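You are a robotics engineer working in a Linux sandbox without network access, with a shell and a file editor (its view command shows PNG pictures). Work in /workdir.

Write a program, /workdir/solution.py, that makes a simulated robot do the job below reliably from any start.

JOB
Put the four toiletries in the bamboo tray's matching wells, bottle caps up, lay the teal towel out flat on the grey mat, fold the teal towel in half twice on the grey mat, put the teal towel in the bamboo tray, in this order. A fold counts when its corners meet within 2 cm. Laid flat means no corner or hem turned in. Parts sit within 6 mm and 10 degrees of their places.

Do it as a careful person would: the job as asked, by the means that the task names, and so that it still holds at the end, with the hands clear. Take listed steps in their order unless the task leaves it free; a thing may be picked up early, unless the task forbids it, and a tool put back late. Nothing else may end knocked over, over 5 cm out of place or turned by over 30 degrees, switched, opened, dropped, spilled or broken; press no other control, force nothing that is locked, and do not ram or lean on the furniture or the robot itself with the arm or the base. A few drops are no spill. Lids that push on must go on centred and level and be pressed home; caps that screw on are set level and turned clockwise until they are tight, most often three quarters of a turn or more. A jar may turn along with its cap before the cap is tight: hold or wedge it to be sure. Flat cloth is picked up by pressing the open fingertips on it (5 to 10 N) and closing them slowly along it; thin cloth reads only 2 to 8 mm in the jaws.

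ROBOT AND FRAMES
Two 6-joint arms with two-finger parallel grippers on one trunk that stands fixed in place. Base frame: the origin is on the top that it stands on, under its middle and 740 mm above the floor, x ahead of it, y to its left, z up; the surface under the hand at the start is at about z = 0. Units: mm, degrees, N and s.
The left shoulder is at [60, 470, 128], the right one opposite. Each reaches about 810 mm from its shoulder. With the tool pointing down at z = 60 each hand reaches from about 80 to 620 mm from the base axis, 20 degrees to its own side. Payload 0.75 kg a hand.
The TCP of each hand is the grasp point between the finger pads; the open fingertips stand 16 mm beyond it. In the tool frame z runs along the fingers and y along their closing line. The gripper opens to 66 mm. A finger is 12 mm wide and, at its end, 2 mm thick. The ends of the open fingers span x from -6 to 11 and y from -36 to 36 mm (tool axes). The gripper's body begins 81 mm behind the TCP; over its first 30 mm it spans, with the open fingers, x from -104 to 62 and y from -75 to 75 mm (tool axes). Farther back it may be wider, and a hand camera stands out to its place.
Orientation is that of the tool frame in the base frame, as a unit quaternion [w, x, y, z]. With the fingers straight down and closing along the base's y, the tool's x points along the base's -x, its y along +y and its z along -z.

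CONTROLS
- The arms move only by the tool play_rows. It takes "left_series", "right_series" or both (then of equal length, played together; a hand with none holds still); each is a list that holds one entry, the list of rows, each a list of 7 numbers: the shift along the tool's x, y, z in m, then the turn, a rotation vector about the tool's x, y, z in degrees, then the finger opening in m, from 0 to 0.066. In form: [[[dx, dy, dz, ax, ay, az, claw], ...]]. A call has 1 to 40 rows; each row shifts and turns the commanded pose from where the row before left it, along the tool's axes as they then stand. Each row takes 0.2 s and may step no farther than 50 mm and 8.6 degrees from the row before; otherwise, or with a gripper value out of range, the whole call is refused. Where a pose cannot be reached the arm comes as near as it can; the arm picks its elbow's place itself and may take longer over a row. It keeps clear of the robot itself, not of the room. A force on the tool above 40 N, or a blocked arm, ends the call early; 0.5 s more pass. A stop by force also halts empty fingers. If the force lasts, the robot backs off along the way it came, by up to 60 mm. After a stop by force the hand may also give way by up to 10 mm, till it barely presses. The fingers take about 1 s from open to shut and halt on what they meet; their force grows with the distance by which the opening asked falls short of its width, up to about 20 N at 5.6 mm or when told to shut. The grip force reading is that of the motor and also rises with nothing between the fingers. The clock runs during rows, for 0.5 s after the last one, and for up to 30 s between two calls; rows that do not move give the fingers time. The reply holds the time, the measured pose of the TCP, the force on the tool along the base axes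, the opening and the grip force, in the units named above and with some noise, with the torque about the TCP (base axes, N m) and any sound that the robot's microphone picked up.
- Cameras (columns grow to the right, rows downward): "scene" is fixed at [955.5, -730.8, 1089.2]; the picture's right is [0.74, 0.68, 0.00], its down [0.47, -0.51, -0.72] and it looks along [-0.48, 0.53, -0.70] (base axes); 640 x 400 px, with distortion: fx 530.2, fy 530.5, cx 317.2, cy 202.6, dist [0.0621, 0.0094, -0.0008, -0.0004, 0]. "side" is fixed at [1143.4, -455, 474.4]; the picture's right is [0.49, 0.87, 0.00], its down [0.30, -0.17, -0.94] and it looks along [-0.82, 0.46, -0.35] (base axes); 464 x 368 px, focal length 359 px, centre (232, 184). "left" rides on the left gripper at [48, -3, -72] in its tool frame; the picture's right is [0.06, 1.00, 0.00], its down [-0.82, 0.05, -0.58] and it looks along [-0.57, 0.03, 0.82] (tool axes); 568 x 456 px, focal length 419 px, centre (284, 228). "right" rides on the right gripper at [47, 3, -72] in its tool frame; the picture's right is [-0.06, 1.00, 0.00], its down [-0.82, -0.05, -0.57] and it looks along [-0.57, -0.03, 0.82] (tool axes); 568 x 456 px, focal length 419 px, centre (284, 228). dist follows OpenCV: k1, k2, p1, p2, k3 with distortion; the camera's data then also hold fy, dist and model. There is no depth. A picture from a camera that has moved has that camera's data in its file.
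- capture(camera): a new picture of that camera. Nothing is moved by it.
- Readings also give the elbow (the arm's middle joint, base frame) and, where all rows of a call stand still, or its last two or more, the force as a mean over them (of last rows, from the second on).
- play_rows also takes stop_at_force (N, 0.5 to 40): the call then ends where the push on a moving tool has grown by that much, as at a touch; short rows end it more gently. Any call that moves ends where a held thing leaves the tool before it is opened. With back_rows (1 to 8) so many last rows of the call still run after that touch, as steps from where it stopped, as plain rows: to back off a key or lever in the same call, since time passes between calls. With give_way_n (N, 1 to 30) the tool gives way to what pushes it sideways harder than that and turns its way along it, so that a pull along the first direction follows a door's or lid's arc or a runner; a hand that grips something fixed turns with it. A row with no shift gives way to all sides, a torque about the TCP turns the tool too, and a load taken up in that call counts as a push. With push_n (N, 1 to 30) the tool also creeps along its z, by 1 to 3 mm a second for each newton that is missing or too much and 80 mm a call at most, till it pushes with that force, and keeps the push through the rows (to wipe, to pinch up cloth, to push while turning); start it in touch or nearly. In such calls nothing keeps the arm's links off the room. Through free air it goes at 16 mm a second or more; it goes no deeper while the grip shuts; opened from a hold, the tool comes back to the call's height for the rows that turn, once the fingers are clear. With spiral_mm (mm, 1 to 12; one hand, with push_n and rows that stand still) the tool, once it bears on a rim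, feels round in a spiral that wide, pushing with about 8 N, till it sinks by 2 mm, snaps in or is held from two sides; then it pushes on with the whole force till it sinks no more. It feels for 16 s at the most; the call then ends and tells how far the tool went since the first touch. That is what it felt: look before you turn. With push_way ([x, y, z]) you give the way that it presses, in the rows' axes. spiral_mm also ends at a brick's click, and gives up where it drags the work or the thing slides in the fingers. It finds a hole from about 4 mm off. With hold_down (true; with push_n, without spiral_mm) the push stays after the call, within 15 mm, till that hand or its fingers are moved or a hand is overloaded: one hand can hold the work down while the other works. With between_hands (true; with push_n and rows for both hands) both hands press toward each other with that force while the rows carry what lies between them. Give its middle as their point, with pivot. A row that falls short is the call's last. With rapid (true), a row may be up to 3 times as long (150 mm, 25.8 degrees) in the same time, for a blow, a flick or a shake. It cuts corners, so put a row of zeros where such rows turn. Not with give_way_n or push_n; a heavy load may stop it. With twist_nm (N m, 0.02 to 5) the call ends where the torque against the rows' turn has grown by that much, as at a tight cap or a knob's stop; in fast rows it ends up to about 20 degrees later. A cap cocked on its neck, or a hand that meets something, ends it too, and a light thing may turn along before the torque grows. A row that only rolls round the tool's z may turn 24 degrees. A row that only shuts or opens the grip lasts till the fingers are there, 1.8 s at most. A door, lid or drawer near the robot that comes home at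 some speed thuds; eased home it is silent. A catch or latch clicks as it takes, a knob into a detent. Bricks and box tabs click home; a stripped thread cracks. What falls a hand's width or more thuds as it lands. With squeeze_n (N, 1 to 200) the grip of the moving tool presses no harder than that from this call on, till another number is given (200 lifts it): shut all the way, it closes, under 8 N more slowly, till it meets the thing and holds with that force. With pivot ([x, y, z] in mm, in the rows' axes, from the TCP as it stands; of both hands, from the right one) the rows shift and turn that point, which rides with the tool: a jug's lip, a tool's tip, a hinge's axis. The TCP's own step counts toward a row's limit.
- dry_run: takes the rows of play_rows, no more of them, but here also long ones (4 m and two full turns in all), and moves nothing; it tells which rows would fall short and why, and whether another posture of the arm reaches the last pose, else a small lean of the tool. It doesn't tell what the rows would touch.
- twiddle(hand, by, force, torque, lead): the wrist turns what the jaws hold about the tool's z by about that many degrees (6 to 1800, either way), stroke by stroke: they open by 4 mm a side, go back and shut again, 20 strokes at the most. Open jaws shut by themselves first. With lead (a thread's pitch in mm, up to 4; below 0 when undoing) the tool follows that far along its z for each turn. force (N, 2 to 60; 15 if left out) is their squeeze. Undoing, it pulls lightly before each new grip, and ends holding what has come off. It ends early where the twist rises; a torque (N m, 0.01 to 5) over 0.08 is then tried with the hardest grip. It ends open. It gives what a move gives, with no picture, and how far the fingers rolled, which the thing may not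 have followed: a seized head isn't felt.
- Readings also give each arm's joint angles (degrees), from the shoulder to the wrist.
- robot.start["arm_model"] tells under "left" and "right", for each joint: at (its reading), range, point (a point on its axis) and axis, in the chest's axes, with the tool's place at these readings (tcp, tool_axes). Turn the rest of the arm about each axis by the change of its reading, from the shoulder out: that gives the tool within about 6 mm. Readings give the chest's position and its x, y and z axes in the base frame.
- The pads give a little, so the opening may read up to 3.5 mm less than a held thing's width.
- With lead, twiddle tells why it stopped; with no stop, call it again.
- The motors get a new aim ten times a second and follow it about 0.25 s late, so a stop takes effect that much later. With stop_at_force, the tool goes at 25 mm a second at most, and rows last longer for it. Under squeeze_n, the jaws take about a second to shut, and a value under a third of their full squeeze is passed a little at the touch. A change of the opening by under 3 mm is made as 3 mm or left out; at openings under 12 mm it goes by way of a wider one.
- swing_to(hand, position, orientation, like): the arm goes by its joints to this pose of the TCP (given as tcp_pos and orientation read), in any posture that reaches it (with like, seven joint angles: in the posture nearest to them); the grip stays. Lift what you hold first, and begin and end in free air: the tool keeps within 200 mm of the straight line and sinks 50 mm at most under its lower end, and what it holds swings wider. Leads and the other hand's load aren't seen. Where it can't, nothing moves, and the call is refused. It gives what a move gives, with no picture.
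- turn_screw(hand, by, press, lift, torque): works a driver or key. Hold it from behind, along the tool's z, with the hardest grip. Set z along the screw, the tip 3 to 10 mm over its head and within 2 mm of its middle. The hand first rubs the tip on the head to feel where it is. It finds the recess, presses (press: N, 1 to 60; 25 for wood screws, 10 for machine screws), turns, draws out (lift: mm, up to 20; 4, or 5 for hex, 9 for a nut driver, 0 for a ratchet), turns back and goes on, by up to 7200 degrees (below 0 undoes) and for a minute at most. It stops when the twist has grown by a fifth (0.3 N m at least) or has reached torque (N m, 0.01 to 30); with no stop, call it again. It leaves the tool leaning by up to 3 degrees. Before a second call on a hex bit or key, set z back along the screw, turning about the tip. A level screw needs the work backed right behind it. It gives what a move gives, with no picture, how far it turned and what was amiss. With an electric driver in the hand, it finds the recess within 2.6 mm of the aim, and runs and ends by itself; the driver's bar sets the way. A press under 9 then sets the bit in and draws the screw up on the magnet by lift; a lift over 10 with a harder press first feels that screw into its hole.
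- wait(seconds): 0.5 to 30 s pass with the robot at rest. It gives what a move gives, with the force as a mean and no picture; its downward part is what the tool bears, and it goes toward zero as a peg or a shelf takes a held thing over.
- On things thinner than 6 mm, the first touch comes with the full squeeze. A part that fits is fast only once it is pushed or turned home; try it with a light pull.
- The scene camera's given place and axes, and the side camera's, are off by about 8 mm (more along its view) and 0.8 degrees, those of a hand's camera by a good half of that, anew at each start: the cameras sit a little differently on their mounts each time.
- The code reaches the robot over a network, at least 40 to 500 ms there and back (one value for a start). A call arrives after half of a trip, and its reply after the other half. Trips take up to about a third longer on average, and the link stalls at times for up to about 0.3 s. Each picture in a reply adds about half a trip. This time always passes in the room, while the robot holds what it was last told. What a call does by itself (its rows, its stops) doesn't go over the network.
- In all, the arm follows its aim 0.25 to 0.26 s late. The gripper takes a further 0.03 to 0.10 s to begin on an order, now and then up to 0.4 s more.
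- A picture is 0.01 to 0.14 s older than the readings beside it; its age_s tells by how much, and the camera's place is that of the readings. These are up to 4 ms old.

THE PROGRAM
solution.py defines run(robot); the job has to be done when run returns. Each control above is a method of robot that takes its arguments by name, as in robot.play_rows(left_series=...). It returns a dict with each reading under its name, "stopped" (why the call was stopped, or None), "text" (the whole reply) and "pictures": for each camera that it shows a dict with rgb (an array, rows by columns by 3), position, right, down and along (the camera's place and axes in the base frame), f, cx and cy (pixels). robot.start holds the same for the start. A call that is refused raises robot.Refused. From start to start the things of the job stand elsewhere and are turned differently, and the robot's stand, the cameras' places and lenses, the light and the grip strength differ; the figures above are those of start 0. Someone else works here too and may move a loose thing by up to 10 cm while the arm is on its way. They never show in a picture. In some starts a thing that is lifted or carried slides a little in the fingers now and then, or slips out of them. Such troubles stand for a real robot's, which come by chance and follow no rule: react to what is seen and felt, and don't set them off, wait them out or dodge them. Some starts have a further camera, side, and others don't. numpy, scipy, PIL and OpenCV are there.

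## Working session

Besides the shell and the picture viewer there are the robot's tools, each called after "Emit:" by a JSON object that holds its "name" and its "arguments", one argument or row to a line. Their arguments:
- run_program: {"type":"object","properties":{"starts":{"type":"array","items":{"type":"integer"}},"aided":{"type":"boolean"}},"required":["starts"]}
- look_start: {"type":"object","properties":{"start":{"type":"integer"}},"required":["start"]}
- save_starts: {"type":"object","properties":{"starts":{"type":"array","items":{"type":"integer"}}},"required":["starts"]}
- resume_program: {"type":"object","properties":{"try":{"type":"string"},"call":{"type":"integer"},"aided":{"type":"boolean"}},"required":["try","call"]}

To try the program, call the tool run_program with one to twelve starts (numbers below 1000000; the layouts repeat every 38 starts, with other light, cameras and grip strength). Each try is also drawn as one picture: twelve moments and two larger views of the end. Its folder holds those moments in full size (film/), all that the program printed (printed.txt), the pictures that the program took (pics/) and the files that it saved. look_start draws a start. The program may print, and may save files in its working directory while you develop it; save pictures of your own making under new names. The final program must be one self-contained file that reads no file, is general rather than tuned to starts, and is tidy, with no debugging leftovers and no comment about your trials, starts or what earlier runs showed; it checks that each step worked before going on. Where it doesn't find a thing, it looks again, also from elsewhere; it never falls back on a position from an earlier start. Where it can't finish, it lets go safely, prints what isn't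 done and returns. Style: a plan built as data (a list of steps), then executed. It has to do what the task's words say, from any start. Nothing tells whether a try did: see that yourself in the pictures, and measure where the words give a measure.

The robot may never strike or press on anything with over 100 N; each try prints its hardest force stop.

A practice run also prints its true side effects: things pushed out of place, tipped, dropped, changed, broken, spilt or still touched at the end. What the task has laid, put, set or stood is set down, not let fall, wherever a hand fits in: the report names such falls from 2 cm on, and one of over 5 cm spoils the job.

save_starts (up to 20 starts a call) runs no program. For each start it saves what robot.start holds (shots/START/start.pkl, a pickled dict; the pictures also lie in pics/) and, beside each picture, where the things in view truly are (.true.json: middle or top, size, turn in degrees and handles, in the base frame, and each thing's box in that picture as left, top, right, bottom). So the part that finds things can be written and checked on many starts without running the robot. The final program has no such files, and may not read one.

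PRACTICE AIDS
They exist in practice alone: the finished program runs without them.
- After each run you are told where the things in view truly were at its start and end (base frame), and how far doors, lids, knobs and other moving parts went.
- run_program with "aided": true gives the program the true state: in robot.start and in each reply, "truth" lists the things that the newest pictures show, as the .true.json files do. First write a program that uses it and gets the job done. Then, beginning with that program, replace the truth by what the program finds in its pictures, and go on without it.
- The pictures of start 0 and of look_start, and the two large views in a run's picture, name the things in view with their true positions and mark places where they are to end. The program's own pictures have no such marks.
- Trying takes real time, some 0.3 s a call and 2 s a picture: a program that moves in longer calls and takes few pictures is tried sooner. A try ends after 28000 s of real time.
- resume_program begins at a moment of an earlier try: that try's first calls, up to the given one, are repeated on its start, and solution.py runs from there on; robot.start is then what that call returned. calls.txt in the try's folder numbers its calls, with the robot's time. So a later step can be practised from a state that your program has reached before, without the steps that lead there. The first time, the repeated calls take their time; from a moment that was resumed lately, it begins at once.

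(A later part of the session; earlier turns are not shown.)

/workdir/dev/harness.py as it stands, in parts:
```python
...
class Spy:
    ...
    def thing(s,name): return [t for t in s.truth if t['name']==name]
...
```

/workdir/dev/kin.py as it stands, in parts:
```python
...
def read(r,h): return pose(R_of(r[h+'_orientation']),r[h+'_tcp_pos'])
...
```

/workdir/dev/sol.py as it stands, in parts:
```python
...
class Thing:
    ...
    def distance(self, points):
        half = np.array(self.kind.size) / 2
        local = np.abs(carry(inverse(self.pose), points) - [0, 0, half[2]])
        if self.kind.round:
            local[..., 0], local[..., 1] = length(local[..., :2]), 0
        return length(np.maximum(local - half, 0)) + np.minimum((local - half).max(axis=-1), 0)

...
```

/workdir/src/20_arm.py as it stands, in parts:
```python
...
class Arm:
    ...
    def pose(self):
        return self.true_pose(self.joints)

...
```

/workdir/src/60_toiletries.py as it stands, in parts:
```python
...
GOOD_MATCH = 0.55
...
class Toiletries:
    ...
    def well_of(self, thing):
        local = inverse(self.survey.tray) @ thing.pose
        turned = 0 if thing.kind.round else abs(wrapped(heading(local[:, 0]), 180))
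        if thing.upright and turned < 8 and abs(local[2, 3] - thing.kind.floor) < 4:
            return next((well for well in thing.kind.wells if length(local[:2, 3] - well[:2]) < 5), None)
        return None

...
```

```bash
cd /workdir && cat src/50_things.py src/55_see_things.py
```

```text
# ---------------------------------------------------------------- toiletries: shapes and grasps

def rounded_box(size, radius):
    """Points on the corners of a box with rounded edges that stands on the origin."""
    ball = np.array([along(yaw) * np.cos(tilt) + UP * np.sin(tilt) for yaw in range(0, 360, 30) for tilt in np.radians(range(-90, 91, 30))])
    corners = np.array(list(itertools.product((-1, 1), repeat=3))) * (np.array(size) / 2 - radius) + UP * size[2] / 2
    return (corners[:, None] + radius * ball).reshape(-1, 3)


def rings(*profile):
    return np.array([radius * along(yaw) + UP * z for radius, z in profile for yaw in range(0, 360, 10)])


@dataclass(frozen=True, eq=False)
class Kind:
    """A toiletry. Its own frame lies in the middle of its foot and has the tray's axes when it stands in its well."""
    name: str
    size: tuple
    parts: list  # convex parts, each in front of the next: (points, colours)
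    badge: tuple  # the colour that gives it away, and how high that is
    wells: list
    floor: float
    grip_height: float
    grip_yaws: tuple
    round: bool = False


SOAP = Kind("soap", (62.0, 46.0, 22.0), [(rounded_box((62, 46, 22), 2.5), ["pink"])], ("pink", 18.0), [SOAP_WELL], 16.0, 11.0, (0, 180))
CARTON = Kind("toothpaste", (20.0, 40.0, 75.0), [(rounded_box((20, 40, 75), 0.8), ["white", "red"])], ("red", 68.0),
              [CARTON_WELL], TRAY_FLOOR, 38.0, (0, 90, 180, 270))
BOTTLE = Kind("shampoo", (30.0, 30.0, 78.0), [(rings((9.6, 62.5), (9.6, 77.2), (8.8, 78)), ["white"]),
                                               (rings((14.5, 0), (15, 0.5), (15, 54.8), (10, 62.5)), ["glossy"])], ("green", 38.0),
              BOTTLE_WELLS, TRAY_FLOOR, 32.0, tuple(range(0, 360, 15)), round=True)
KINDS = (CARTON, BOTTLE, SOAP)
WALL_BEYOND_TRAY = 285.0
FINGER_ROOM = 9.0


def box_points(low, high, step):
    """Points all over the faces of a box."""
    axes = [np.linspace(a, b, int(np.ceil((b - a) / step)) + 1) for a, b in zip(low, high)]
    points = np.stack(np.meshgrid(*axes), axis=-1).reshape(-1, 3)
    return points[np.any((points == low) | (points == high), axis=1)]


FINGER_POINTS = np.array([piece[i] + share * (piece[j] - piece[i]) for piece in FINGER_PIECES for share in np.linspace(0, 1, 6)
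                          for i in range(len(piece) - 4) for j in range(i // 4 * 4 + 4, i // 4 * 4 + 8)])
BODY_POINTS = np.r_[box_points([-104, -75, -111], [62, 75, -81], 19), box_points([26, -24, -100], [74, 24, -54], 16),
                    box_points([-45, -45, -240], [45, 45, -111], 45)]


def hand_points(opening):
    """Points on the outside of a hand, in its tool frame."""
    finger = FINGER_POINTS + [0, opening / 2, 0]
    return np.r_[finger, finger * [1, -1, 1], BODY_POINTS]


@dataclass(eq=False)
class Thing:
    kind: Kind
    pose: np.ndarray

    @property
    def middle(self):
        return carry(self.pose, [0, 0, self.kind.size[2] / 2])

    @property
    def upright(self):
        return self.pose[2, 2] > np.cos(np.radians(8))

    def resting(self, level=0.0):
        """The same thing, raised or lowered to touch a level."""
        lowest = min(carry(self.pose, points)[:, 2].min() for points, _ in self.kind.parts)
        return Thing(self.kind, shifted(self.pose, UP * (level - lowest)))

    def outline(self):
        """Points on its outside, in its own frame."""
        x, y, z = self.kind.size
        points = box_points([-x / 2, -y / 2, 0], [x / 2, y / 2, z], 10)
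        if self.kind.round:
            points[:, :2] *= np.minimum(1, x / 2 / np.maximum(length(points[:, :2]), 1))[:, None]
        return points

    def distance(self, points):
        half = np.array(self.kind.size) / 2
        local = np.abs(carry(inverse(self.pose), points) - [0, 0, half[2]])
        if self.kind.round:
            local[..., 0], local[..., 1] = length(local[..., :2]), 0
        return length(np.maximum(local - half, 0)) + np.minimum((local - half).max(axis=-1), 0)

    def width(self, tool):
        """Its width along a tool's closing line."""
        line = np.abs(self.pose[:3, :3].T @ tool[:3, 1])
        return self.kind.size[0] + line[2] * self.kind.size[2] / 2 if self.kind.round else float(line @ self.kind.size)


def clearance(points, things, tray):
    """The least distance of points from the things, the tray and the wall; negative under the table's top."""
    local = carry(inverse(tray), points)
    over_rim = np.maximum(local[:, 2] - TRAY_RIM, 0)
    outside = length(np.maximum(np.abs(local[:, :2]) - TRAY_HALF, 0))
    in_bay = np.maximum(np.min(np.array(TOWEL_BAY_SIZE) / 2 - np.abs(local[:, :2] - TOWEL_BAY[:2]), axis=1), 0)
    over_floor = local[:, 2] - TRAY_FLOOR * (outside == 0)
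    return min([np.hypot(outside + in_bay, over_rim).min(), 3 * over_floor.min(), tray[1, 3] + WALL_BEYOND_TRAY - points[:, 1].max()]
               + [thing.distance(points).min() for thing in things])


# ---------------------------------------------------------------- toiletries in pictures

@dataclass
class Contour:
    """A stretch of a thing's outline in one view: points in the thing's frame, the way out in the picture, the colour inside."""
    view: View
    points: np.ndarray
    normals: np.ndarray
    paint: np.ndarray
    hidden: np.ndarray

    def contrast(self, pixels, width):
        """How well edges at these pixels fit the thing, from 0 to 1, and whether they can be seen."""
        inner, outer = pixels - width * self.normals, pixels + width * self.normals
        step = length(self.view.at(self.view.tones, inner) - self.view.at(self.view.tones, outer))
        seen = self.view.inside(outer, 0) & ~self.view.at(self.hidden, pixels)
        return np.minimum(step / 0.3, 1) * self.view.at(self.paint, inner) * seen, seen

    def edges(self, frame, reach):
        """The sharpest edge across each point: the indices of the points that have one, and its pixels."""
        pixels = self.view.project(carry(frame, self.points))
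        steps = np.arange(-reach - 1.5, reach + 1.51, 0.5)
        lines = pixels + self.normals * steps[:, None, None]
        tones = np.stack([sample(self.view.tones[..., k], lines) for k in range(3)], axis=-1)
        slope = length(tones[4:] - tones[:-4])
        fitting = self.contrast(lines[3:-3], 2.5)[0] > 0.25
        peaks = slope[1:-1] * fitting * (slope[1:-1] >= np.maximum(slope[:-2], slope[2:]))
        best = np.argmax(np.minimum(peaks, 0.25) / (1 + (steps[3:-3, None] / reach) ** 2), axis=0)
        index = np.arange(len(pixels))
        before, peak, after = (slope[best + k, index] for k in range(3))
        offset = steps[best + 3] + 0.25 * (before - after) / np.minimum(before - 2 * peak + after, -1e-6)
        found = peaks[best, index] > 0.06
        return index[found], (pixels + self.normals * offset[:, None])[found]


def contours(kind, frame, view, others=(), count=60):
    """The outlines of a thing's parts in a view, leaving out what a part in front or another thing covers."""
    camera = view.pose
    if carry(inverse(camera), frame[:3, 3])[2] < 20:
        return []
    nearer = [thing for thing in others if length(thing.middle - camera[:3, 3]) < length(Thing(kind, frame).middle - camera[:3, 3])]
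    hidden = view.fingers | view.cover([carry(thing.pose, thing.outline()) for thing in nearer]) if nearer else view.fingers
    sunk = abs(frame[2, 3] - kind.floor) < 3.5 and frame[2, 2] > 0.98
    result, front = [], None
    for points, colours in kind.parts:
        pixels = view.project(carry(frame, points), camera).astype(np.float32)
        ring = cv2.convexHull(pixels, returnPoints=False)[:, 0]
        ring = np.r_[ring, ring[0]]
        sides = np.diff(pixels[ring], axis=0)
        run = np.r_[0, np.cumsum(length(sides))]
        marks = (np.arange(count) + 0.5) / count * run[-1]
        spots = np.column_stack([np.interp(marks, run, column) for column in points[ring].T])
        normals = unit(sides[np.searchsorted(run, marks) - 1, ::-1] * [1, -1])
        shown = np.array([front is None or cv2.pointPolygonTest(front, pixel.tolist(), True) < -3 for pixel in view.project(carry(frame, spots), camera)])
        if sunk:
            shown &= carry(frame, spots)[:, 2] > TRAY_RIM
        result.append(Contour(view, spots[shown], normals[shown], np.any([view.paint[colour] for colour in colours], axis=0), hidden))
        front = pixels[ring]
    return result


def match(kind, frame, views, shifts, width, others=()):
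    """For each shift of a thing, the share of its outline that the views bear out, less when little of it is in sight."""
    total, seen = np.zeros(len(shifts)), np.zeros(len(shifts))
    for view in views:
        for contour in contours(kind, frame, view, others):
            fit, sight = contour.contrast(view.project(carry(frame, contour.points) + shifts[:, None]), width)
            total, seen = total + fit.sum(axis=1), seen + sight.sum(axis=1)
    return total / np.maximum(seen, 35 * len(kind.parts))


def search(kind, frames, axes, reach, views, width, others=()):
    """The poses, each at its best shift along two axes by up to reach, with the best one first."""
    nearest = min(length(view.pose[:3, 3] - Thing(kind, frames[0]).middle) / view.focal[0] for view in views)
    steps = np.linspace(-reach, reach, 2 * int(reach / (1.1 * width * nearest)) + 3)
    shifts = np.stack(np.meshgrid(steps, steps), axis=-1).reshape(-1, 2) @ axes
    scores = np.array([match(kind, frame, views, shifts, width, others) for frame in frames])
    return [shifted(frames[k], shifts[scores[k].argmax()]) for k in np.argsort(-scores.max(axis=1))]


def refine(kind, frame, axes, spread, views, others=(), reaches=(6, 3, 2)):
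    """Fits a thing's pose to the edges in the views; spread tells how far it may shift and turn along the axes.

    Gives the pose and the share of its outline that is borne out.
    """
    pivot = pose(axes, Thing(kind, frame).middle)

    def placed(values):
        return pivot @ nudge(values) @ inverse(pivot) @ frame

    values = np.zeros(6)
    for reach in reaches:
        found = [(contour, *contour.edges(placed(values), reach)) for view in views for contour in contours(kind, placed(values), view, others)]

        def misfits(values):
            return np.concatenate([np.zeros(0)] + [
                np.sum((contour.view.project(carry(placed(values), contour.points[index])) - pixels) * contour.normals[index], axis=1)
                for contour, index, pixels in found])

        values = robust_fit(misfits, values, np.zeros(6), np.array(spread, float), max(0.7, reach / 4))[0]
    return placed(values), match(kind, placed(values), views, np.zeros((1, 3)), 2.0, others)[0]


def resting_poses(kind, place, fallen):
    """The ways in which a thing may stand at a place or, if it has fallen, lie or lean there."""
    if not fallen:
        return [pose(spin(2, np.radians(yaw)), place) for yaw in range(0, 1 if kind.round else 180, 10)]
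    frames = []
    for axis, tilt in itertools.product(range(2 - kind.round), np.radians([18, 36, 54, 72, 90] + [105] * kind.round)):
        tipped = Thing(kind, pose(spin(axis, tilt), np.zeros(3))).resting(place[2])
        frames += [flat_pose(*place[:2], yaw) @ shifted(tipped.pose, -at_height(tipped.middle, 0)) for yaw in range(0, 360, 15)]
    return frames


def locate(kind, frames, reach, views, others=(), width=3.0):
    """A resting thing near one of some poses, and how well the views bear it out."""
    results = []
    for frame in search(kind, frames, np.eye(3)[:2], reach, views, width, others)[:1 + len(frames) // 40]:
        if frame[2, 2] > 0.999:
            spread = [10, 10, 0.7, 0.3, 0.3, 0.01 if kind.round else 10]
        else:
            spread = [10, 10, 6, 10, 10, 10] if len(views) > 1 else [10, 10, 2, 3, 3, 10]
        results.append(refine(kind, frame, np.eye(3), spread, views, others, (2 * width, width, 3, 2)))
    frame, score = max(results, key=lambda pair: pair[1])
    if kind is CARTON and frame[2, 2] < 0.5:
        frame = max((frame, frame @ pose(spin(0, np.pi), UP * kind.size[2])), key=lambda option: band_seen(option, views))
    return Thing(kind, frame), score


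def band_seen(frame, views):
    """How much red the views show round the top end of the carton."""
    band = carry(frame, [[x, y, CARTON.badge[1]] for x in (-10, 10) for y in (-12, 0, 12)])
    return sum(view.at(view.paint["red"], view.project(band)).sum() for view in views)


def badges(kind, view, fallen, known):
    """Places on the table where a view shows the colour of a kind of thing, other than on the known things."""
    colour, height = kind.badge[0], min(kind.size) if fallen else kind.badge[1]
    covered = view.cover([carry(thing.pose, thing.outline()) for thing in known])
    mask = cv2.morphologyEx((view.paint[colour] & ~view.fingers & ~covered).astype(np.uint8), cv2.MORPH_OPEN, np.ones((3, 3)))
    count, labels, stats, centres = cv2.connectedComponentsWithStats(cv2.morphologyEx(mask, cv2.MORPH_CLOSE, np.ones((15, 15))))
    places = [view.ground(centres[k], height) for k in range(1, count)]
    return [at_height(place, 0) for place, area in zip(places, stats[1:, cv2.CC_STAT_AREA])
            if 40 < area * (length(place - view.pose[:3, 3]) / view.focal[0]) ** 2 < 8000]


def sight_tray(tray, views, things, spread, reaches):
    """Fits the tray's place, height and yaw to the edges of its wells; also gives the number of edge points that agree."""
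    hidden = [view.fingers | view.cover([carry(thing.pose, points) for thing in things for points, _ in thing.kind.parts]) for view in views]
    pivot = pose(np.eye(3), carry(tray, CARTON_WELL))

    def placed(values):
        return pivot @ pose(spin(2, np.radians(values[3])), values[:3]) @ inverse(pivot) @ tray

    values = np.zeros(4)
    for reach in reaches:
        found = [view.find_edges(CLOSE_TRAY_EDGES.moved(placed(values)), view.pose, reach, well_border, mask) for view, mask in zip(views, hidden)]

        def misfits(values):
            return np.concatenate([np.sum((view.project(carry(placed(values), CLOSE_TRAY_EDGES.points[index])) - pixels) * normals, axis=1)
                                   for view, (index, pixels, normals) in zip(views, found)])

        values, misfit, _ = robust_fit(misfits, values, np.zeros(4), np.array(spread, float), max(0.7, reach / 5))
    return placed(values), int(np.sum(np.abs(misfit) < 1.5))
```

```bash
cd /workdir && cat src/60_toiletries.py
```

```text
# ---------------------------------------------------------------- putting the toiletries in

# Where the left hand looks for toiletries from: x and y from the tray's middle, height of the fingertips, yaw and lean.
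WELLS_VIEW = (-100, -100, 200, 0, -10)
SEARCH_VIEWS = [[WELLS_VIEW, (70, -130, 220, 0, 10), (70, -10, 220, 0, 10), (70, 70, 220, 35, 8), (20, 100, 220, 85, 5)],
                [(-60, 100, 220, 100, 0), (120, 130, 200, 140, -10), (0, 120, 230, -90, -10), (130, -40, 200, -80, -5),
                 (0, -120, 230, -90, 0), (-60, -230, 220, 0, -5)]]
SPARE_SPOTS = [(0, 140), (0, 60), (-70, 140), (70, 170)]  # from the mat's middle
OVER_THINGS = 108.0
GOOD_MATCH = 0.55


@dataclass(eq=False)
class Transfer:
    """A way to move a thing: the tool's pose in the thing's frame, and the thing's goal in the tray's frame."""
    thing: Thing
    grasp: np.ndarray
    opening: float
    cost: float
    goal: np.ndarray = None
    well: np.ndarray = None


class Toiletries:
    """Finds the toiletries and moves them into their wells with the left hand."""

    def __init__(self, rig, survey):
        self.rig, self.survey, self.arm = rig, survey, rig.arms["left"]
        self.things, self.stale = [], True

    def well_of(self, thing):
        local = inverse(self.survey.tray) @ thing.pose
        turned = 0 if thing.kind.round else abs(wrapped(heading(local[:, 0]), 180))
        if thing.upright and turned < 8 and abs(local[2, 3] - thing.kind.floor) < 4:
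            return next((well for well in thing.kind.wells if length(local[:2, 3] - well[:2]) < 5), None)
        return None

    def loose(self):
        return [thing for thing in self.things if self.well_of(thing) is None]

    def others(self, thing):
        return [other for other in self.things if other is not thing]

    def missing(self, kind):
        return len(kind.wells) - sum(thing.kind is kind for thing in self.things)

    # ------------------------------------------------------------ moving among them

    def travel(self, goal, heights=(OVER_THINGS,), load=None, opening=None, speed=200.0):
        """Takes the hand to a pose by the first way that is clear: straight or round by the towel's bay, low or high."""
        arm, tray = self.arm, self.survey.tray
        points = hand_points(max(arm.opening, opening or 0, arm.gap))
        if load:
            points = np.r_[points, carry(inverse(arm.pose) @ load.pose, load.outline())]
        ways = []
        for height, route in itertools.product(heights, ([], [0], [1], [0, 1])):
            try:
                ends = [arm.raised(tool, max(height, (tool @ TIP)[2, 3])) for tool in (arm.pose, goal)]
                bay = at_height(carry(tray, [30, 25, 0]), min((tool @ TIP)[2, 3] for tool in ends))
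                way = ends[:1] + [arm.leant(bay, ends[k][:3, :3]) for k in route] + ends[1:]
                room = min(clearance(carry(arm.true_pose(joints), points), self.others(load), tray) for joints in arm.track(way)[12:])
            except Failed:
                continue
            ways.append((room, way))
            if room >= 8:
                break
        if not ways:
            raise Failed("there is no way for the left hand")
        self.move(max(ways, key=lambda pair: pair[0])[1] + [goal], speed=speed, openings=opening and {"left": opening})

    def move(self, way, **options):
        stopped = self.rig.move({"left": way}, rest=1, **options)
        if stopped:
            raise Failed(stopped)

    def look_from(self, x, y, z, yaw, lean):
        self.travel(self.arm.leant(self.survey.tray[:3, 3] + [x, y, z], pointing(yaw, lean)), opening=OPEN)
        return self.rig.look("left")

    # ------------------------------------------------------------ finding them

    def find(self):
        """Looks about until all four are found, in their wells or elsewhere."""
        views = []
        for places in SEARCH_VIEWS:
            views += [self.look_from(*place) for place in places]
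            if not self.follow_tray(views, 20 * len(views)):
                self.survey.find_tray(self.rig.look("scene"))
                self.follow_tray(views, 0)
            self.things = []
            for kind, well in ((kind, well) for kind in KINDS for well in kind.wells):
                thing, score = self.seated(kind, well, views)
                self.things += [thing] * (score > GOOD_MATCH and self.well_of(thing) is well)
            for fallen, kind in itertools.product((False, True)[:1 + (len(views) > len(places))], KINDS):
                self.things += self.recognise(kind, views, fallen) if self.missing(kind) else []
            if not any(self.missing(kind) for kind in KINDS):
                self.stale = False
                return
        raise Failed("not found: " + ", ".join(kind.name for kind in KINDS if self.missing(kind)))

    def recognise(self, kind, views, fallen):
        """The things of a kind that are still missing, as far as the views show them."""
        sightings = [(place, view) for view in views for place in badges(kind, view, fallen, self.things)
                     if TABLE_AREA[0][0] < place[0] < TABLE_AREA[1][0] and abs(place[1]) < TABLE_AREA[1][1]]
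        apart, found = 45 if fallen else 12, []
        while sightings:
            near = max(([pair for pair in sightings if length(pair[0] - place) < apart] for place, _ in sightings), key=len)
            sightings = [pair for pair in sightings if all(pair is not other for other in near)]
            place = np.mean([place for place, _ in near], axis=0)
            on_tray = np.abs(carry(inverse(self.survey.tray), place)[:2]).max() < TRAY_HALF
            shown = sorted({view for _, view in near}, key=lambda view: length(view.pose[:3, 3] - place))[:3] if fallen else views
            for level in (TRAY_FLOOR, TRAY_RIM) if on_tray else (0,):
                frames = resting_poses(kind, place + UP * level, fallen)
                found.append(locate(kind, frames, 34 if fallen else 16, shown, self.things, 5.0 if fallen else 3.0))
        result = []
        for thing, score in sorted(found, key=lambda pair: -pair[1]):
            note("  cand", kind.name, fallen, thing.middle, round(thing.pose[2, 2], 2), score)
            if score > GOOD_MATCH + 0.1 * (not fallen) and all(other.distance(thing.middle) > 5 for other in self.things + result):
                result.append(thing)
        return result[:self.missing(kind)]

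    def seated(self, kind, well, views):
        """The thing that stands in a well, and how well the views bear that out."""
        frame = shifted(self.survey.tray @ flat_pose(*well[:2], 0), UP * kind.floor)
        frame, score = refine(kind, frame, np.eye(3), [2, 2, 2, 2, 2, 0.01 if kind.round else 2], views, self.things)
        colour, height = kind.badge
        ring = carry(frame, rings((min(kind.size[:2]) / 2 - 1, height)))
        coloured = max(np.mean(view.at(view.paint[colour], view.project(ring)) & view.inside(view.project(ring))) for view in views)
        return Thing(kind, frame), score * (coloured > 0.15 or kind is CARTON)

    def follow_tray(self, views, enough):
        """Measures the tray anew, and with it what stands in it, if the views show enough of its edges."""
        tray, agreeing = sight_tray(self.survey.tray, views, self.things, [4, 4, 0.5, 1], [14, 7, 3, 2])
        note("follow", tray[:2, 3] - self.survey.tray[:2, 3], agreeing)
        if agreeing >= enough:
            seated, before = [thing for thing in self.things if self.well_of(thing) is not None], self.survey.tray
            self.survey.tray_place = np.r_[tray[:2, 3], heading(tray[:, 0])]
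            for thing in seated:
                thing.pose = self.survey.tray @ inverse(before) @ thing.pose
        return agreeing >= enough

    # ------------------------------------------------------------ choosing what to do

    def grasps(self, thing, leans):
        """The grasps with a level closing line that the hand can take on a thing without touching anything else."""
        kind, axes = thing.kind, thing.pose[:3, :3]
        if thing.upright:
            point, yaws = carry(thing.pose, UP * kind.grip_height), heading(axes[:, 0]) + np.array(kind.grip_yaws)
        else:
            longest = axes[:, np.argmax(length(axes[:2].T) * kind.size)]
            point, yaws = thing.middle + 8 * axes[:, 2] * (kind is not SOAP), heading(longest) + np.array([0, 180])
            point[2] = max(point[2] - 8, carry(thing.pose, thing.outline())[:, 2].min() + 5)
        for yaw, lean in itertools.product(yaws, leans):
            wanted = pose(pointing(yaw, lean), point + UP * abs(lean) / 12 * (not thing.upright)) @ inverse(TIP)
            try:
                tool = self.arm.leant((wanted @ TIP)[:3, 3], wanted[:3, :3], most=8)
            except Failed:
                continue
            opening = min(OPEN, thing.width(wanted) + 2 * FINGER_ROOM)
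            room = clearance(carry(tool, hand_points(opening)), self.others(thing), self.survey.tray)
            if room > 1:
                cost = (-3 * min(room, 18) + 0.5 * abs(lean) + 2 * length(turn_of(tool[:3, :3].T @ wanted[:3, :3]))
                        + 0.05 * abs(np.degrees(self.arm.solve(tool)[5] - self.arm.joints[5])) + 0.8 * (thing.width(wanted) - min(kind.size[:2])))
                yield Transfer(thing, inverse(thing.pose) @ wanted, opening, cost), room

    def with_goals(self, transfer, goals, well=None):
        """The transfer with each of these goals at which the hand can set the thing down."""
        arm, tray, thing = self.arm, self.survey.tray, transfer.thing
        roll = arm.solve(self.grasp_pose(transfer))[5]
        for goal in goals:
            tool = tray @ goal @ transfer.grasp
            joints = [arm.solve(shifted(tool, UP * z)) for z in (0, 35)]
            if all(values is not None for values in joints):
                points = carry(tool, hand_points(transfer.opening))
                room = min([other.distance(points).min() for other in self.others(thing)] + [14])
                if well is None:
                    room = min(room, clearance(np.r_[points, carry(tray @ goal, thing.outline()) + UP * 5], self.others(thing), tray))
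                cost = (-3 * room + 0.05 * abs(np.degrees(joints[0][5] - roll)) + 0.5 * max(0, np.degrees(max(abs(roll), abs(joints[0][5]))) - 150)
                        + 0.1 * length(thing.middle - carry(tray, goal[:3, 3])))
                if room > 3:
                    yield Transfer(thing, transfer.grasp, transfer.opening, transfer.cost + cost, goal, well)

    def spare_goals(self, thing, rotation):
        """Poses, in the tray's frame, in which a thing may rest on a spare spot of the mat, tipped as by this rotation."""
        tipped = Thing(thing.kind, pose(rotation, np.zeros(3))).resting()
        return [inverse(self.survey.tray) @ self.survey.mat @ flat_pose(x, y, yaw) @ shifted(tipped.pose, -at_height(tipped.middle, 0))
                for x, y in SPARE_SPOTS for yaw in range(0, 360, 30)]

    def into_well(self, thing):
        taken = [self.well_of(other) for other in self.things]
        well = next(well for well in thing.kind.wells if all(well is not other for other in taken))
        for transfer, room in self.grasps(thing, (0, -8, 8, 16, 24)) if thing.upright else []:
            yaws = np.arange(0, 360, 90) - heading(-transfer.grasp[:, 0]) if thing.kind.round else (0, 180)
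            if room > 3 or thing.kind is SOAP:
                yield from self.with_goals(transfer, [shifted(flat_pose(*well[:2], yaw), UP * thing.kind.floor) for yaw in yaws], well)

    def stood_up(self, thing):
        for transfer, _ in self.grasps(thing, (0, -12, 12, -24, 24, -34, 34, -42, 42, -50, 50)):
            if abs(transfer.grasp[2, 1]) < 0.2:
                yield from self.with_goals(transfer, self.spare_goals(thing, np.eye(3)))

    def moved_aside(self, thing):
        for transfer, _ in self.grasps(thing, (0, -12, 12, -24, 24)):
            for option in self.with_goals(transfer, self.spare_goals(thing, thing.pose[:3, :3])):
                placed = Thing(thing.kind, self.survey.tray @ option.goal)
                option.cost += 60 * abs(unit(at_height(placed.middle - self.arm.shoulder, 0)) @ placed.pose[:3, 2])
                yield option

    def choose(self):
        """The best next transfer: into a well, else upright onto the mat, else just to where there is room."""
        for ways in (self.into_well, self.stood_up, self.moved_aside):
            best = min((transfer for thing in self.loose() for transfer in ways(thing)), key=lambda transfer: transfer.cost, default=None)
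            if best:
                note("choose", ways.__name__, best.thing.kind.name, (self.grasp_pose(best) @ TIP)[:3, 3], self.grasp_pose(best)[:3, 2], round(best.cost))
                return best
        raise Failed("the hand finds no hold on the " + self.loose()[0].kind.name)

    # ------------------------------------------------------------ taking and setting down

    def grasp_pose(self, transfer):
        wanted = transfer.thing.pose @ transfer.grasp
        return self.arm.leant((wanted @ TIP)[:3, 3], wanted[:3, :3], most=12)

    def pick(self, transfer):
        """Looks at a thing from close by, takes it and checks the grip; gives its pose in the tool frame."""
        arm, thing = self.arm, transfer.thing
        above = arm.raised(self.grasp_pose(transfer), OVER_THINGS + max(0, thing.pose[2, 3] - 10))
        back = arm.raised(shifted(above, 25 * unit(at_height(above[:3, 0], 0))), (above @ TIP)[2, 3])
        self.travel(back if clearance(carry(back, hand_points(OPEN)), self.others(thing), self.survey.tray) > 12 else above, opening=OPEN)
        view = self.rig.look("left")
        if view.inside(view.project(thing.middle), 10):
            turns = range(-12, 13, 4) if thing.upright and not thing.kind.round else [0]
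            seen, score = locate(thing.kind, [thing.pose @ flat_pose(0, 0, yaw) for yaw in turns], 9, [view], self.others(thing), width=4.0)
            note("close", thing.kind.name, seen.middle - thing.middle, score)
            if score < GOOD_MATCH:
                raise Failed(f"the {thing.kind.name} is no longer where it was seen")
            thing.pose = seen.pose if thing.upright else shifted(thing.pose, at_height(seen.middle - thing.middle, 0))
        tool, top = self.grasp_pose(transfer), carry(thing.pose, thing.outline())[:, 2].max()
        self.move([above, arm.raised(tool, top + 18)], speed=120, openings={"left": transfer.opening})
        self.move(arm.raised(tool, (tool @ TIP)[2, 3] + 8), speed=55)
        self.move(tool, speed=30)
        note("at", arm.pose[:3, 3] - tool[:3, 3])
        self.rig.grip({"left": 0}, 0.6)
        note("grip", arm.gap, thing.width(tool))
        if not min(thing.kind.size) - 4.5 < arm.gap < thing.width(thing.pose @ transfer.grasp) + (1.5 if thing.upright else 6):
            raise Failed(f"the fingers did not close on the {thing.kind.name}")
        held = inverse(arm.pose) @ thing.pose
        held = pose(turn(np.degrees(np.cross(held[:3, :3] @ transfer.grasp[:3, 1], [0, 1, 0]))), np.zeros(3)) @ held
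        held[1, 3] -= Thing(thing.kind, held).middle[1]
        thing.pose = arm.pose @ held
        return held

    def measure_hold(self, thing, held, view):
        """The thing's pose in the tool frame as the hand's camera shows it, even if it has slid or turned in the fingers."""
        tool, kind = self.arm.pose, thing.kind
        if self.arm.gap < min(kind.size) - 6:
            raise Failed(f"the {kind.name} has slipped out of the fingers")
        spread = [3, 1, 3, 0.7, 4, 0.7]
        frame, score = refine(kind, tool @ held, tool[:3, :3], spread, [view], reaches=(10, 5, 3, 2))
        if score < 0.85:
            tipped = [tool @ nudge([0, 0, 0, 0, angle, 0]) @ held for angle in range(-36, 37, 4)]
            for guess in search(kind, tipped, tool[:3, :3].T[[0, 2]], 22, [view], 6.0)[:3]:
                other = refine(kind, guess, tool[:3, :3], spread, [view], reaches=(10, 5, 3, 2))
                frame, score = other if other[1] > score + 0.03 else (frame, score)
        note("hold", (inverse(tool) @ frame)[:3, 3] - held[:3, 3], turn_of((inverse(tool) @ frame @ inverse(held))[:3, :3]), score)
        thing.pose = frame if score > 0.45 else tool @ held
        return inverse(tool) @ thing.pose

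    def carry_to(self, transfer, held, height):
        """Carries the held thing, as low as the way allows, until it hangs over its goal with its lowest point at a height."""
        thing = transfer.thing
        thing.pose = self.arm.pose @ held
        tool = Thing(thing.kind, self.survey.tray @ transfer.goal).resting(height).pose @ inverse(held)
        hanging = max(self.arm.tip[2, 3] - carry(thing.pose, thing.outline())[:, 2].min(), (tool @ TIP)[2, 3] - height)
        self.travel(tool, [hanging + TRAY_RIM + 14, hanging + OVER_THINGS - 10], load=thing, speed=130)

    def let_go(self):
        self.rig.grip({"left": min(OPEN, self.arm.gap + 12)}, 0.6)
        tool = self.arm.pose
        self.move([self.arm.raised(tool, (tool @ TIP)[2, 3] + 25), self.arm.raised(tool, max(OVER_THINGS, (tool @ TIP)[2, 3] + 25))], speed=100)
        self.rig.grip({"left": OPEN})

    def set_aside(self, transfer, held):
        """Sets the held thing down on the mat."""
        thing = transfer.thing
        self.carry_to(transfer, held, 20)
        held = self.measure_hold(thing, held, self.rig.look("left"))
        for height in (6, 0.5):
            self.move(Thing(thing.kind, self.survey.tray @ transfer.goal).resting(height).pose @ inverse(held), speed=30)
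        thing.pose = self.survey.tray @ transfer.goal
        self.let_go()
        self.stale = not thing.upright

    def line_up(self, transfer, held, offset):
        """Comes down in steps to just over the well, by what the camera shows of the thing and the tray."""
        tray = self.survey.tray
        for height, look in ((12, True), (7, True), (4.5, False), (2.5, False)):
            if look:
                view = self.rig.look("left")
                held = self.measure_hold(transfer.thing, held, view)
                tray, agreeing = sight_tray(tray, [view], self.things, [1.5, 1.5, 0.7, 0.4], [12, 6, 3, 2])
                note("tray", carry(tray, transfer.well) - carry(self.survey.tray, transfer.well), agreeing)
            seat = shifted(tray @ transfer.goal, [*offset, 0]) @ inverse(held)
            self.move(shifted(seat, UP * (TRAY_RIM + height - transfer.thing.kind.floor)), speed=25)
        note("lined", (self.arm.pose @ held)[:3, 3] - (seat @ held)[:3, 3] - UP * (TRAY_RIM + height - transfer.thing.kind.floor))
        return held, seat

    def set_in(self, transfer, held):
        """Lowers the held thing into its well, feeling whether it enters, and checks that it stands there."""
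        arm, thing, kind = self.arm, transfer.thing, transfer.thing.kind
        self.carry_to(transfer, held, TRAY_RIM + 20)
        for offset in [(0, 0), (0, 0), (1.5, 0.7), (-1.5, -0.7)]:
            held, seat = self.line_up(transfer, held, offset)
            lowest = max(0.5, TRAY_RIM + 1.5 - (seat @ TIP)[2, 3])
            entered = shifted(seat, UP * max(lowest, TRAY_RIM - 8 - kind.floor))
            self.rig.move({"left": entered}, speed=20, rest=1)
            short = (arm.pose @ held)[:3, 3] - (entered @ held)[:3, 3]
            note("entered", short)
            if short[2] < 3.5 and length(short[:2]) < 3.5:
                break
            self.move(shifted(seat, UP * (TRAY_RIM + 18 - kind.floor)), speed=40)
        else:
            spare = Transfer(thing, inverse(held), transfer.opening, 0)
            thing.pose = arm.pose @ held
            for option in sorted(self.with_goals(spare, self.spare_goals(thing, np.eye(3))), key=lambda option: option.cost)[:1]:
                self.set_aside(option, held)
            raise Failed(f"the {kind.name} does not go into its well")
        self.rig.move({"left": shifted(seat, UP * lowest)}, speed=30, rest=1)
        thing.pose = self.survey.tray @ transfer.goal
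        self.let_go()
        view = self.rig.look("left")
        self.follow_tray([view], 30)
        self.things.remove(thing)
        seen, score = self.seated(kind, transfer.well, [view])
        self.things.append(seen)
        note("seated", seen.pose[:3, 3] - thing.pose[:3, 3], turn_of(seen.pose[:3, :3]), score)
        if score < GOOD_MATCH or self.well_of(seen) is None:
            raise Failed(f"the {kind.name} is not seen in its well")

    def put_all_in(self):
        troubles = []
        while len(troubles) < 8:
            try:
                if self.stale:
                    self.find()
                    note("found", *[f"{thing.kind.name} {thing.middle.round()} {thing.pose[2, 2]:.1f} {self.well_of(thing) is not None}" for thing in self.things])
                if not self.loose():
                    return
                transfer = self.choose()
                if transfer.well is None:
                    troubles.append(Failed(f"the {transfer.thing.kind.name} cannot be brought to its well"))
                (self.set_aside if transfer.well is None else self.set_in)(transfer, self.pick(transfer))
            except Failed as failure:
                note("FAILED", failure)
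                troubles.append(failure)
                self.stale = True
                if self.arm.opening < OPEN:
                    self.let_go()
        raise troubles[-1]
```

```bash
cd /workdir && cat dev/build.py dev/harness.py dev/cl.py dev/exp_t2.py dev/off.py dev/last.sh dev/pics.py dev/chk_find.py
```

```text
import glob,re
def source(notes=True):
    s=''.join(open(f).read() for f in sorted(glob.glob('/workdir/src/*.py'))).rstrip('\n')+'\n'
    return s if notes else re.sub(r'(?m)^ *note\(.*\n','',s)
if __name__=='__main__':
    import sys
    s=source(False)
    if len(sys.argv)>1:
        s=source()+'\n\n'+open('/workdir/dev/harness.py').read()+'\n'+open('/workdir/dev/cl.py').read()+'\n'+open(sys.argv[1]).read()
    open('/workdir/solution.py','w').write(s); open('/workdir/dev/sol.py','w').write(source()+'\n\ndef note(*a):\n    print(*a)\n')
    compile(s,'solution.py','exec')
import pickle as _pk, time as _tm, traceback as _tb
np.set_printoptions(precision=1,suppress=True,linewidth=200)
class Spy:
    def __init__(s,robot):
        s._r=robot; s.start=s.start0=robot.start; s.Refused=robot.Refused; s.n=0; s.truth=robot.start.get('truth'); s.t=0; s.t0=_tm.time()
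        s.f=open('log.pkl','wb'); _pk.dump(('start',{},robot.start),s.f); s.dbg=open('dbg.txt','w'); s.rig=None
        globals()['SPY']=s
    def __getattr__(s,name):
        fn=getattr(s._r,name)
        def call(**kw):
            r=fn(**kw); s.n+=1; s.t=r.get('time_s',s.t); s.last=r
            if r.get('truth'): s.truth=r['truth']
            d={k:v for k,v in r.items() if k!='text'}
            if s.rig: d['state']=dict(errors={h:a.errors.copy() for h,a in s.rig.arms.items()},scene=s.rig.scene_error.copy(),cmd={h:a.command.copy() for h,a in s.rig.arms.items()})
            _pk.dump((name,kw,d),s.f); s.f.flush()
            if r['stopped']: dbg('STOP',r['stopped'])
            for k in r:
                if 'short' in k: dbg('SHORT',k,r[k])
            return r
        return call
    def thing(s,name): return [t for t in s.truth if t['name']==name]
def dbg(*a):
    print(f'[{SPY.n} {SPY.t:.0f}s]',*a,file=SPY.dbg,flush=True)
def readlog(d):
    out=[]
    with open(d+'/log.pkl','rb') as f:
        while True:
            try: out.append(_pk.load(f))
            except EOFError: return out
def tw():
    t=SPY.thing('teal towel')
    return t[0] if t else None
def twc():
    t=tw(); return np.array(t['own_corners']) if t else None
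def snap(g,cams=('scene',),note=''):
    vs=[g.look(c) for c in cams]; t=tw()
    dbg(note,'corners',t and t['own_corners'],'open',t and t.get('lies_open'),'top',t and t['top_z'])
    return vs
def st(g,h,note=''):
    a=g.arms[h]; r=SPY.last
    dbg(note,h,a.pose[:3,3],'gap',a.gap,'F',r.get(h+'_wrist_force'),'grip',r.get(h+'_grip_force'))
def keep(g,sv,name='state.pkl',**more):
    _pk.dump(dict(n=SPY.n,start=SPY.start0,errors={h:a.errors for h,a in g.arms.items()},scene=g.scene_error,cmd={h:a.command for h,a in g.arms.items()},opening={h:a.opening for h,a in g.arms.items()},mat=sv.mat_place,tray=sv.tray_place,more=more),open(name,'wb'))
    dbg('KEPT',name,'call',SPY.n)
class _R: pass
def restore(robot,path):
    d=_pk.load(open(path,'rb')); f=_R(); f.start=d['start']; g=Rig(f); g.robot=robot; robot.rig=g; robot.start0=d['start']; robot.n=d['n']
    for h,a in g.arms.items(): a.errors=d['errors'][h]; a.command=d['cmd'][h]; a.opening=d['opening'][h]
    g.scene_error=d['scene']; g.take(robot.wait(seconds=0.5))
    sv=Survey.__new__(Survey); sv.rig=g; sv.views=[]; sv.mat_place=d['mat']; sv.tray_place=d['tray']
    return g,sv,d['more']

def note(*a):
    dbg(*[round(float(x),2) if isinstance(x,(float,np.floating)) else x for x in a])
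def tool_at(g,h,p,R,spare=4):
    a=g.arms[h]
    axis = along(heading(np.subtract(p, a.shoulder)) - 90.0)
    for lean in sorted(range(-60,100,2),key=abs):
        Ts=[pose(turn((lean-l)*axis)@R,p)@inverse(TIP) for l in (0,spare,-spare)]
        qs=[a.solve(T) for T in Ts]
        if all(q is not None and abs(q[3])<np.radians(85) for q in qs): return Ts[0]
    raise Failed(f'{h} {p}')
def pinch_rot(g,h,p,yaw,lean0=0,both=True):
    a=g.arms[h]; best=None
    for yw in (yaw,yaw+180)[:1+both]:
        for lean in range(-50,51,2):
            R=pointing(yw,lean); qs=[a.solve(pose(R,p+[0,0,dz])@inverse(TIP)) for dz in (-5,45)]
            if any(q is None for q in qs): continue
            c=abs(lean-lean0*(1 if yw==yaw else -1))+0.05*abs(np.degrees(qs[0][5]-qs[0][0]))+max(0,50-np.degrees(qs[1][2]))*0.7
            if best is None or c<best[0]: best=(c,R,wrapped(yw),lean)
    dbg('pinch rot',h,p,best[2:])
    return best[1]
def shut(g,hands,step=8.0,push=7):
    for k in range(5):
        for h in hands: g.arms[h].opening=min(g.arms[h].opening if k==0 else 66,g.arms[h].gap)
        o=max(g.arms[h].opening for h in hands); n=int(round((o-12)/step))
        s=g.grip({h:min(12,g.arms[h].opening) for h in hands},0.2*n) if n>0 else None
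        s=s or g.grip({h:0 for h in hands})
        if not s: return
        for h in hands: g.arms[h].opening=min(66,g.arms[h].gap)
        if max(g.arms[h].gap for h in hands)>9: g.press(hands,push)
def pinch(g,spots,opening=50,push=7,pics=(),high=90,step=8.0):
    T={h:pose(R,p)@inverse(TIP) for h,(p,R) in spots.items()}
    g.move({h:[tool_at(g,h,at_height(p,max(high,p[2]+60)),R),tool_at(g,h,p+[0,0,35],R,0),shifted(T[h],[0,0,14])] for h,(p,R) in spots.items()},openings={h:(opening[h] if isinstance(opening,dict) else opening) for h in T})
    todo=list(T)
    for attempt in range(3):
        g.move({h:T[h] for h in todo},speed=40,push=push,rest=1)
        g.press(todo,push)
        for h in todo: st(g,h,'press'); dbg('off',g.arms[h].pose[:3,3]-T[h][:3,3])
        if pics: snap(g,pics)
        shut(g,todo,step)
        for h in todo: st(g,h,'shut')
        g.move({h:shifted(T[h],[0,0,20]) for h in todo},speed=60)
        for h in todo: st(g,h,'lift')
        todo=[h for h in todo if g.arms[h].gap<2 or g.arms[h].opening>0]
        if not todo: return
        dbg('RETRY',todo); g.grip({h:(opening[h] if isinstance(opening,dict) else opening) for h in todo})
    raise Failed('pinch')
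def go(g,ways,speed=120,**k):
    g.move({h:[tool_at(g,h,np.array(p,float),R) for p,R in w] for h,w in ways.items()},speed=speed,**k)
def release(g,hands,opening=40,up=60):
    g.grip({h:opening for h in hands},0.6)
    go(g,{h:[(g.arms[h].tip[:3,3]+[0,0,up],g.arms[h].pose[:3,:3])] for h in hands},speed=80)
def park(g,M,hands=HANDS):
    P={'left':M+[-130,300,200],'right':M+[-130,-330,200]}
    go(g,{h:[(P[h],pointing(0,0))] for h in hands},speed=200)
def bis(C,i,j=None,k=None):
    return unit(unit(at_height(C[(i+1)%4]-C[i],0))+unit(at_height(C[(i-1)%4]-C[i],0)))
def rot_for(g,h,p,yaw,lean0=0): return pinch_rot(g,h,p,yaw,lean0,both=False)
def overview(g,M,note=''):
    go(g,{'left':[(M+[-60,280,260],pointing(0,0))],'right':[(M+[-60,-300,260],pointing(0,0))]},speed=200,rest=1)
    return snap(g,('scene','side'),note)
def run(robot):
    robot=Spy(robot); g=Rig(robot); robot.rig=g
    try:
        sv=survey_table(g); keep(g,sv,'cal.pkl'); M=sv.mat[:3,3]
        g.move({'right':pose(pointing(0,0),M+[-90,-300,250])},rest=1); g.look('right')
        Toiletries(g,sv).put_all_in()
        keep(g,sv)
    except Exception: dbg(_tb.format_exc())
import sys,pickle,json,glob;sys.path.insert(0,'/workdir/dev')
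import sol
from sol import *
from montage import mont,save,label
np.set_printoptions(precision=2,suppress=True,linewidth=200)
class Fake:
    def __init__(s,st): s.start=st
def start(n):
    st=pickle.load(open(f'/workdir/shots/{n}/start.pkl','rb')); th=json.load(open(f'/workdir/shots/{n}/pics/000_scene.true.json'))['things']
    return Rig(Fake(st)),st,th
def truth_of(th):
    m=[t for t in th if t['name']=='grey mat'][0]['top']; t=[t for t in th if 'tray' in t['name'] and 'centre' in t][0]['centre']
    return np.array(m),at_height(t,0)
def readlog(d):
    out=[]
    with open(d+'/log.pkl','rb') as f:
        while True:
            try: out.append(pickle.load(f))
            except EOFError: return out
KN={'boxed soap':'SOAP','toothpaste carton':'CARTON','little shampoo bottle':'BOTTLE'}
def views_of(run,first=0,cams=('left','right','scene')):
    """(call, View, truth, reply) for each capture; every View has its own rig."""
    L=readlog(run if '/' in run else '/workdir/runs/'+run); out=[]
    for i,(n,kw,d) in enumerate(L):
        if 'left_orientation' in d: last=d
        if n=='capture' and i>=first and kw['camera'] in cams:
            g=Rig(Fake(L[0][2])); g.take(last)
            if 'state' in d:
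                for h in HANDS: g.arms[h].errors=d['state']['errors'][h]
                g.scene_error=d['state']['scene']
            out.append((i,View(g,kw['camera'],d['pictures'][kw['camera']]),d.get('truth'),d))
    return out
def things_of(truth):
    return [(Thing(getattr(sol,KN[t['name']]),flat_pose(*t['centre'][:2],t['yaw']+90)),t) for t in truth or [] if t['name'] in KN and 'centre' in t]
cd /workdir; d=$(ls runs | tail -1); echo $d; cat runs/$d/dbg.txt | grep -v -E "${4:-XXXX}" | cut -c1-260; tail -5 runs/$d/printed.txt | cut -c1-300; python3 dev/pics.py $d ${1:--12:} ${2:-4} ${3:-0.7}; date
import sys,glob,cv2
sys.path.insert(0,'/workdir/dev')
from montage import *
d=sys.argv[1]; d=d if '/' in d else '/workdir/runs/'+d
fs=sorted(glob.glob(d+'/pics/*.png'),key=lambda f:int(f.split('/')[-1].split('_')[0]))
fs=[f for f in fs if not f.split('/')[-1].startswith('000')]
sel=sys.argv[2] if len(sys.argv)>2 else ':'
cols=int(sys.argv[3]) if len(sys.argv)>3 else 3
sc=float(sys.argv[4]) if len(sys.argv)>4 else 0.75
print(len(fs))
fs=eval('fs[%s]'%sel) if ':' in sel else [fs[int(i)] for i in sel.split(',')]
save('/workdir/view/a.png',mont([label(cv2.imread(f)[:,:,::-1],f.split('/')[-1][:-4]) for f in fs],cols,sc))
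import sys,time; sys.path.insert(0,'/workdir/dev')
from chk_things import *
def offline(run,lo,hi,tray=None):
    c=pickle.load(open(f'/workdir/runs/{run}/cal.pkl','rb')); V=[v for v in views_of(run,lo,('left',)) if v[0]<=hi]; g=V[-1][1].rig
    sv=Survey.__new__(Survey); sv.tray_place=c['tray']; sv.mat_place=c['mat']; T=Toiletries(g,sv); vs=[v[1] for v in V]; t0=time.time()
    T.follow_tray(vs,0)
    for kind, well in ((kind, well) for kind in KINDS for well in kind.wells):
        thing, score = T.seated(kind, well, vs); print('seat',kind.name,round(score,2),end='; ')
        T.things += [thing] * int(score > GOOD_MATCH and T.well_of(thing) is well)
    print()
    for fallen, kind in itertools.product((False, True), KINDS):
        T.things += T.recognise(kind, vs, fallen) if T.missing(kind) else []
    print('time',round(time.time()-t0,1),'truth',{(x['name'][:6],*x['centre'],x['tilt']) for v in V for x in v[2] if 'tilt' in x and 'tray' not in x['name']})
    t0=time.time()
    try: b=T.choose()
    except Failed as f: print(f)
    print('time',round(time.time()-t0,1))
    return T,vs
if __name__=='__main__':
    offline('023_start1',79,99); offline('023_start24',146,167); offline('023_start28',142,163)
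```

```bash
cd /workdir && python3 - <<'E'
p='src/60_toiletries.py'; s=open(p).read()
s=s.replace("""                self.things += [thing] * (score > GOOD_MATCH and self.well_of(thing) is well)
""","""                if score > GOOD_MATCH and self.well_of(thing) is well:
                    self.things.append(thing)
""")
s=s.replace("""            if score > GOOD_MATCH + 0.1 * (not fallen) and all(other.distance(thing.middle) > 5 for other in self.things + result):
""","""            needed = SURE_MATCH if fallen or thing.pose[2, 3] > 3 else GOOD_MATCH + 0.1
            if score > needed and all(other.distance(thing.middle) > 5 for other in self.things + result):
""")
s=s.replace("GOOD_MATCH = 0.55\n","GOOD_MATCH, SURE_MATCH = 0.55, 0.77\n")
open(p,'w').write(s)
E
python3 dev/build.py dev/exp_t2.py
```

```text
(no output)
```

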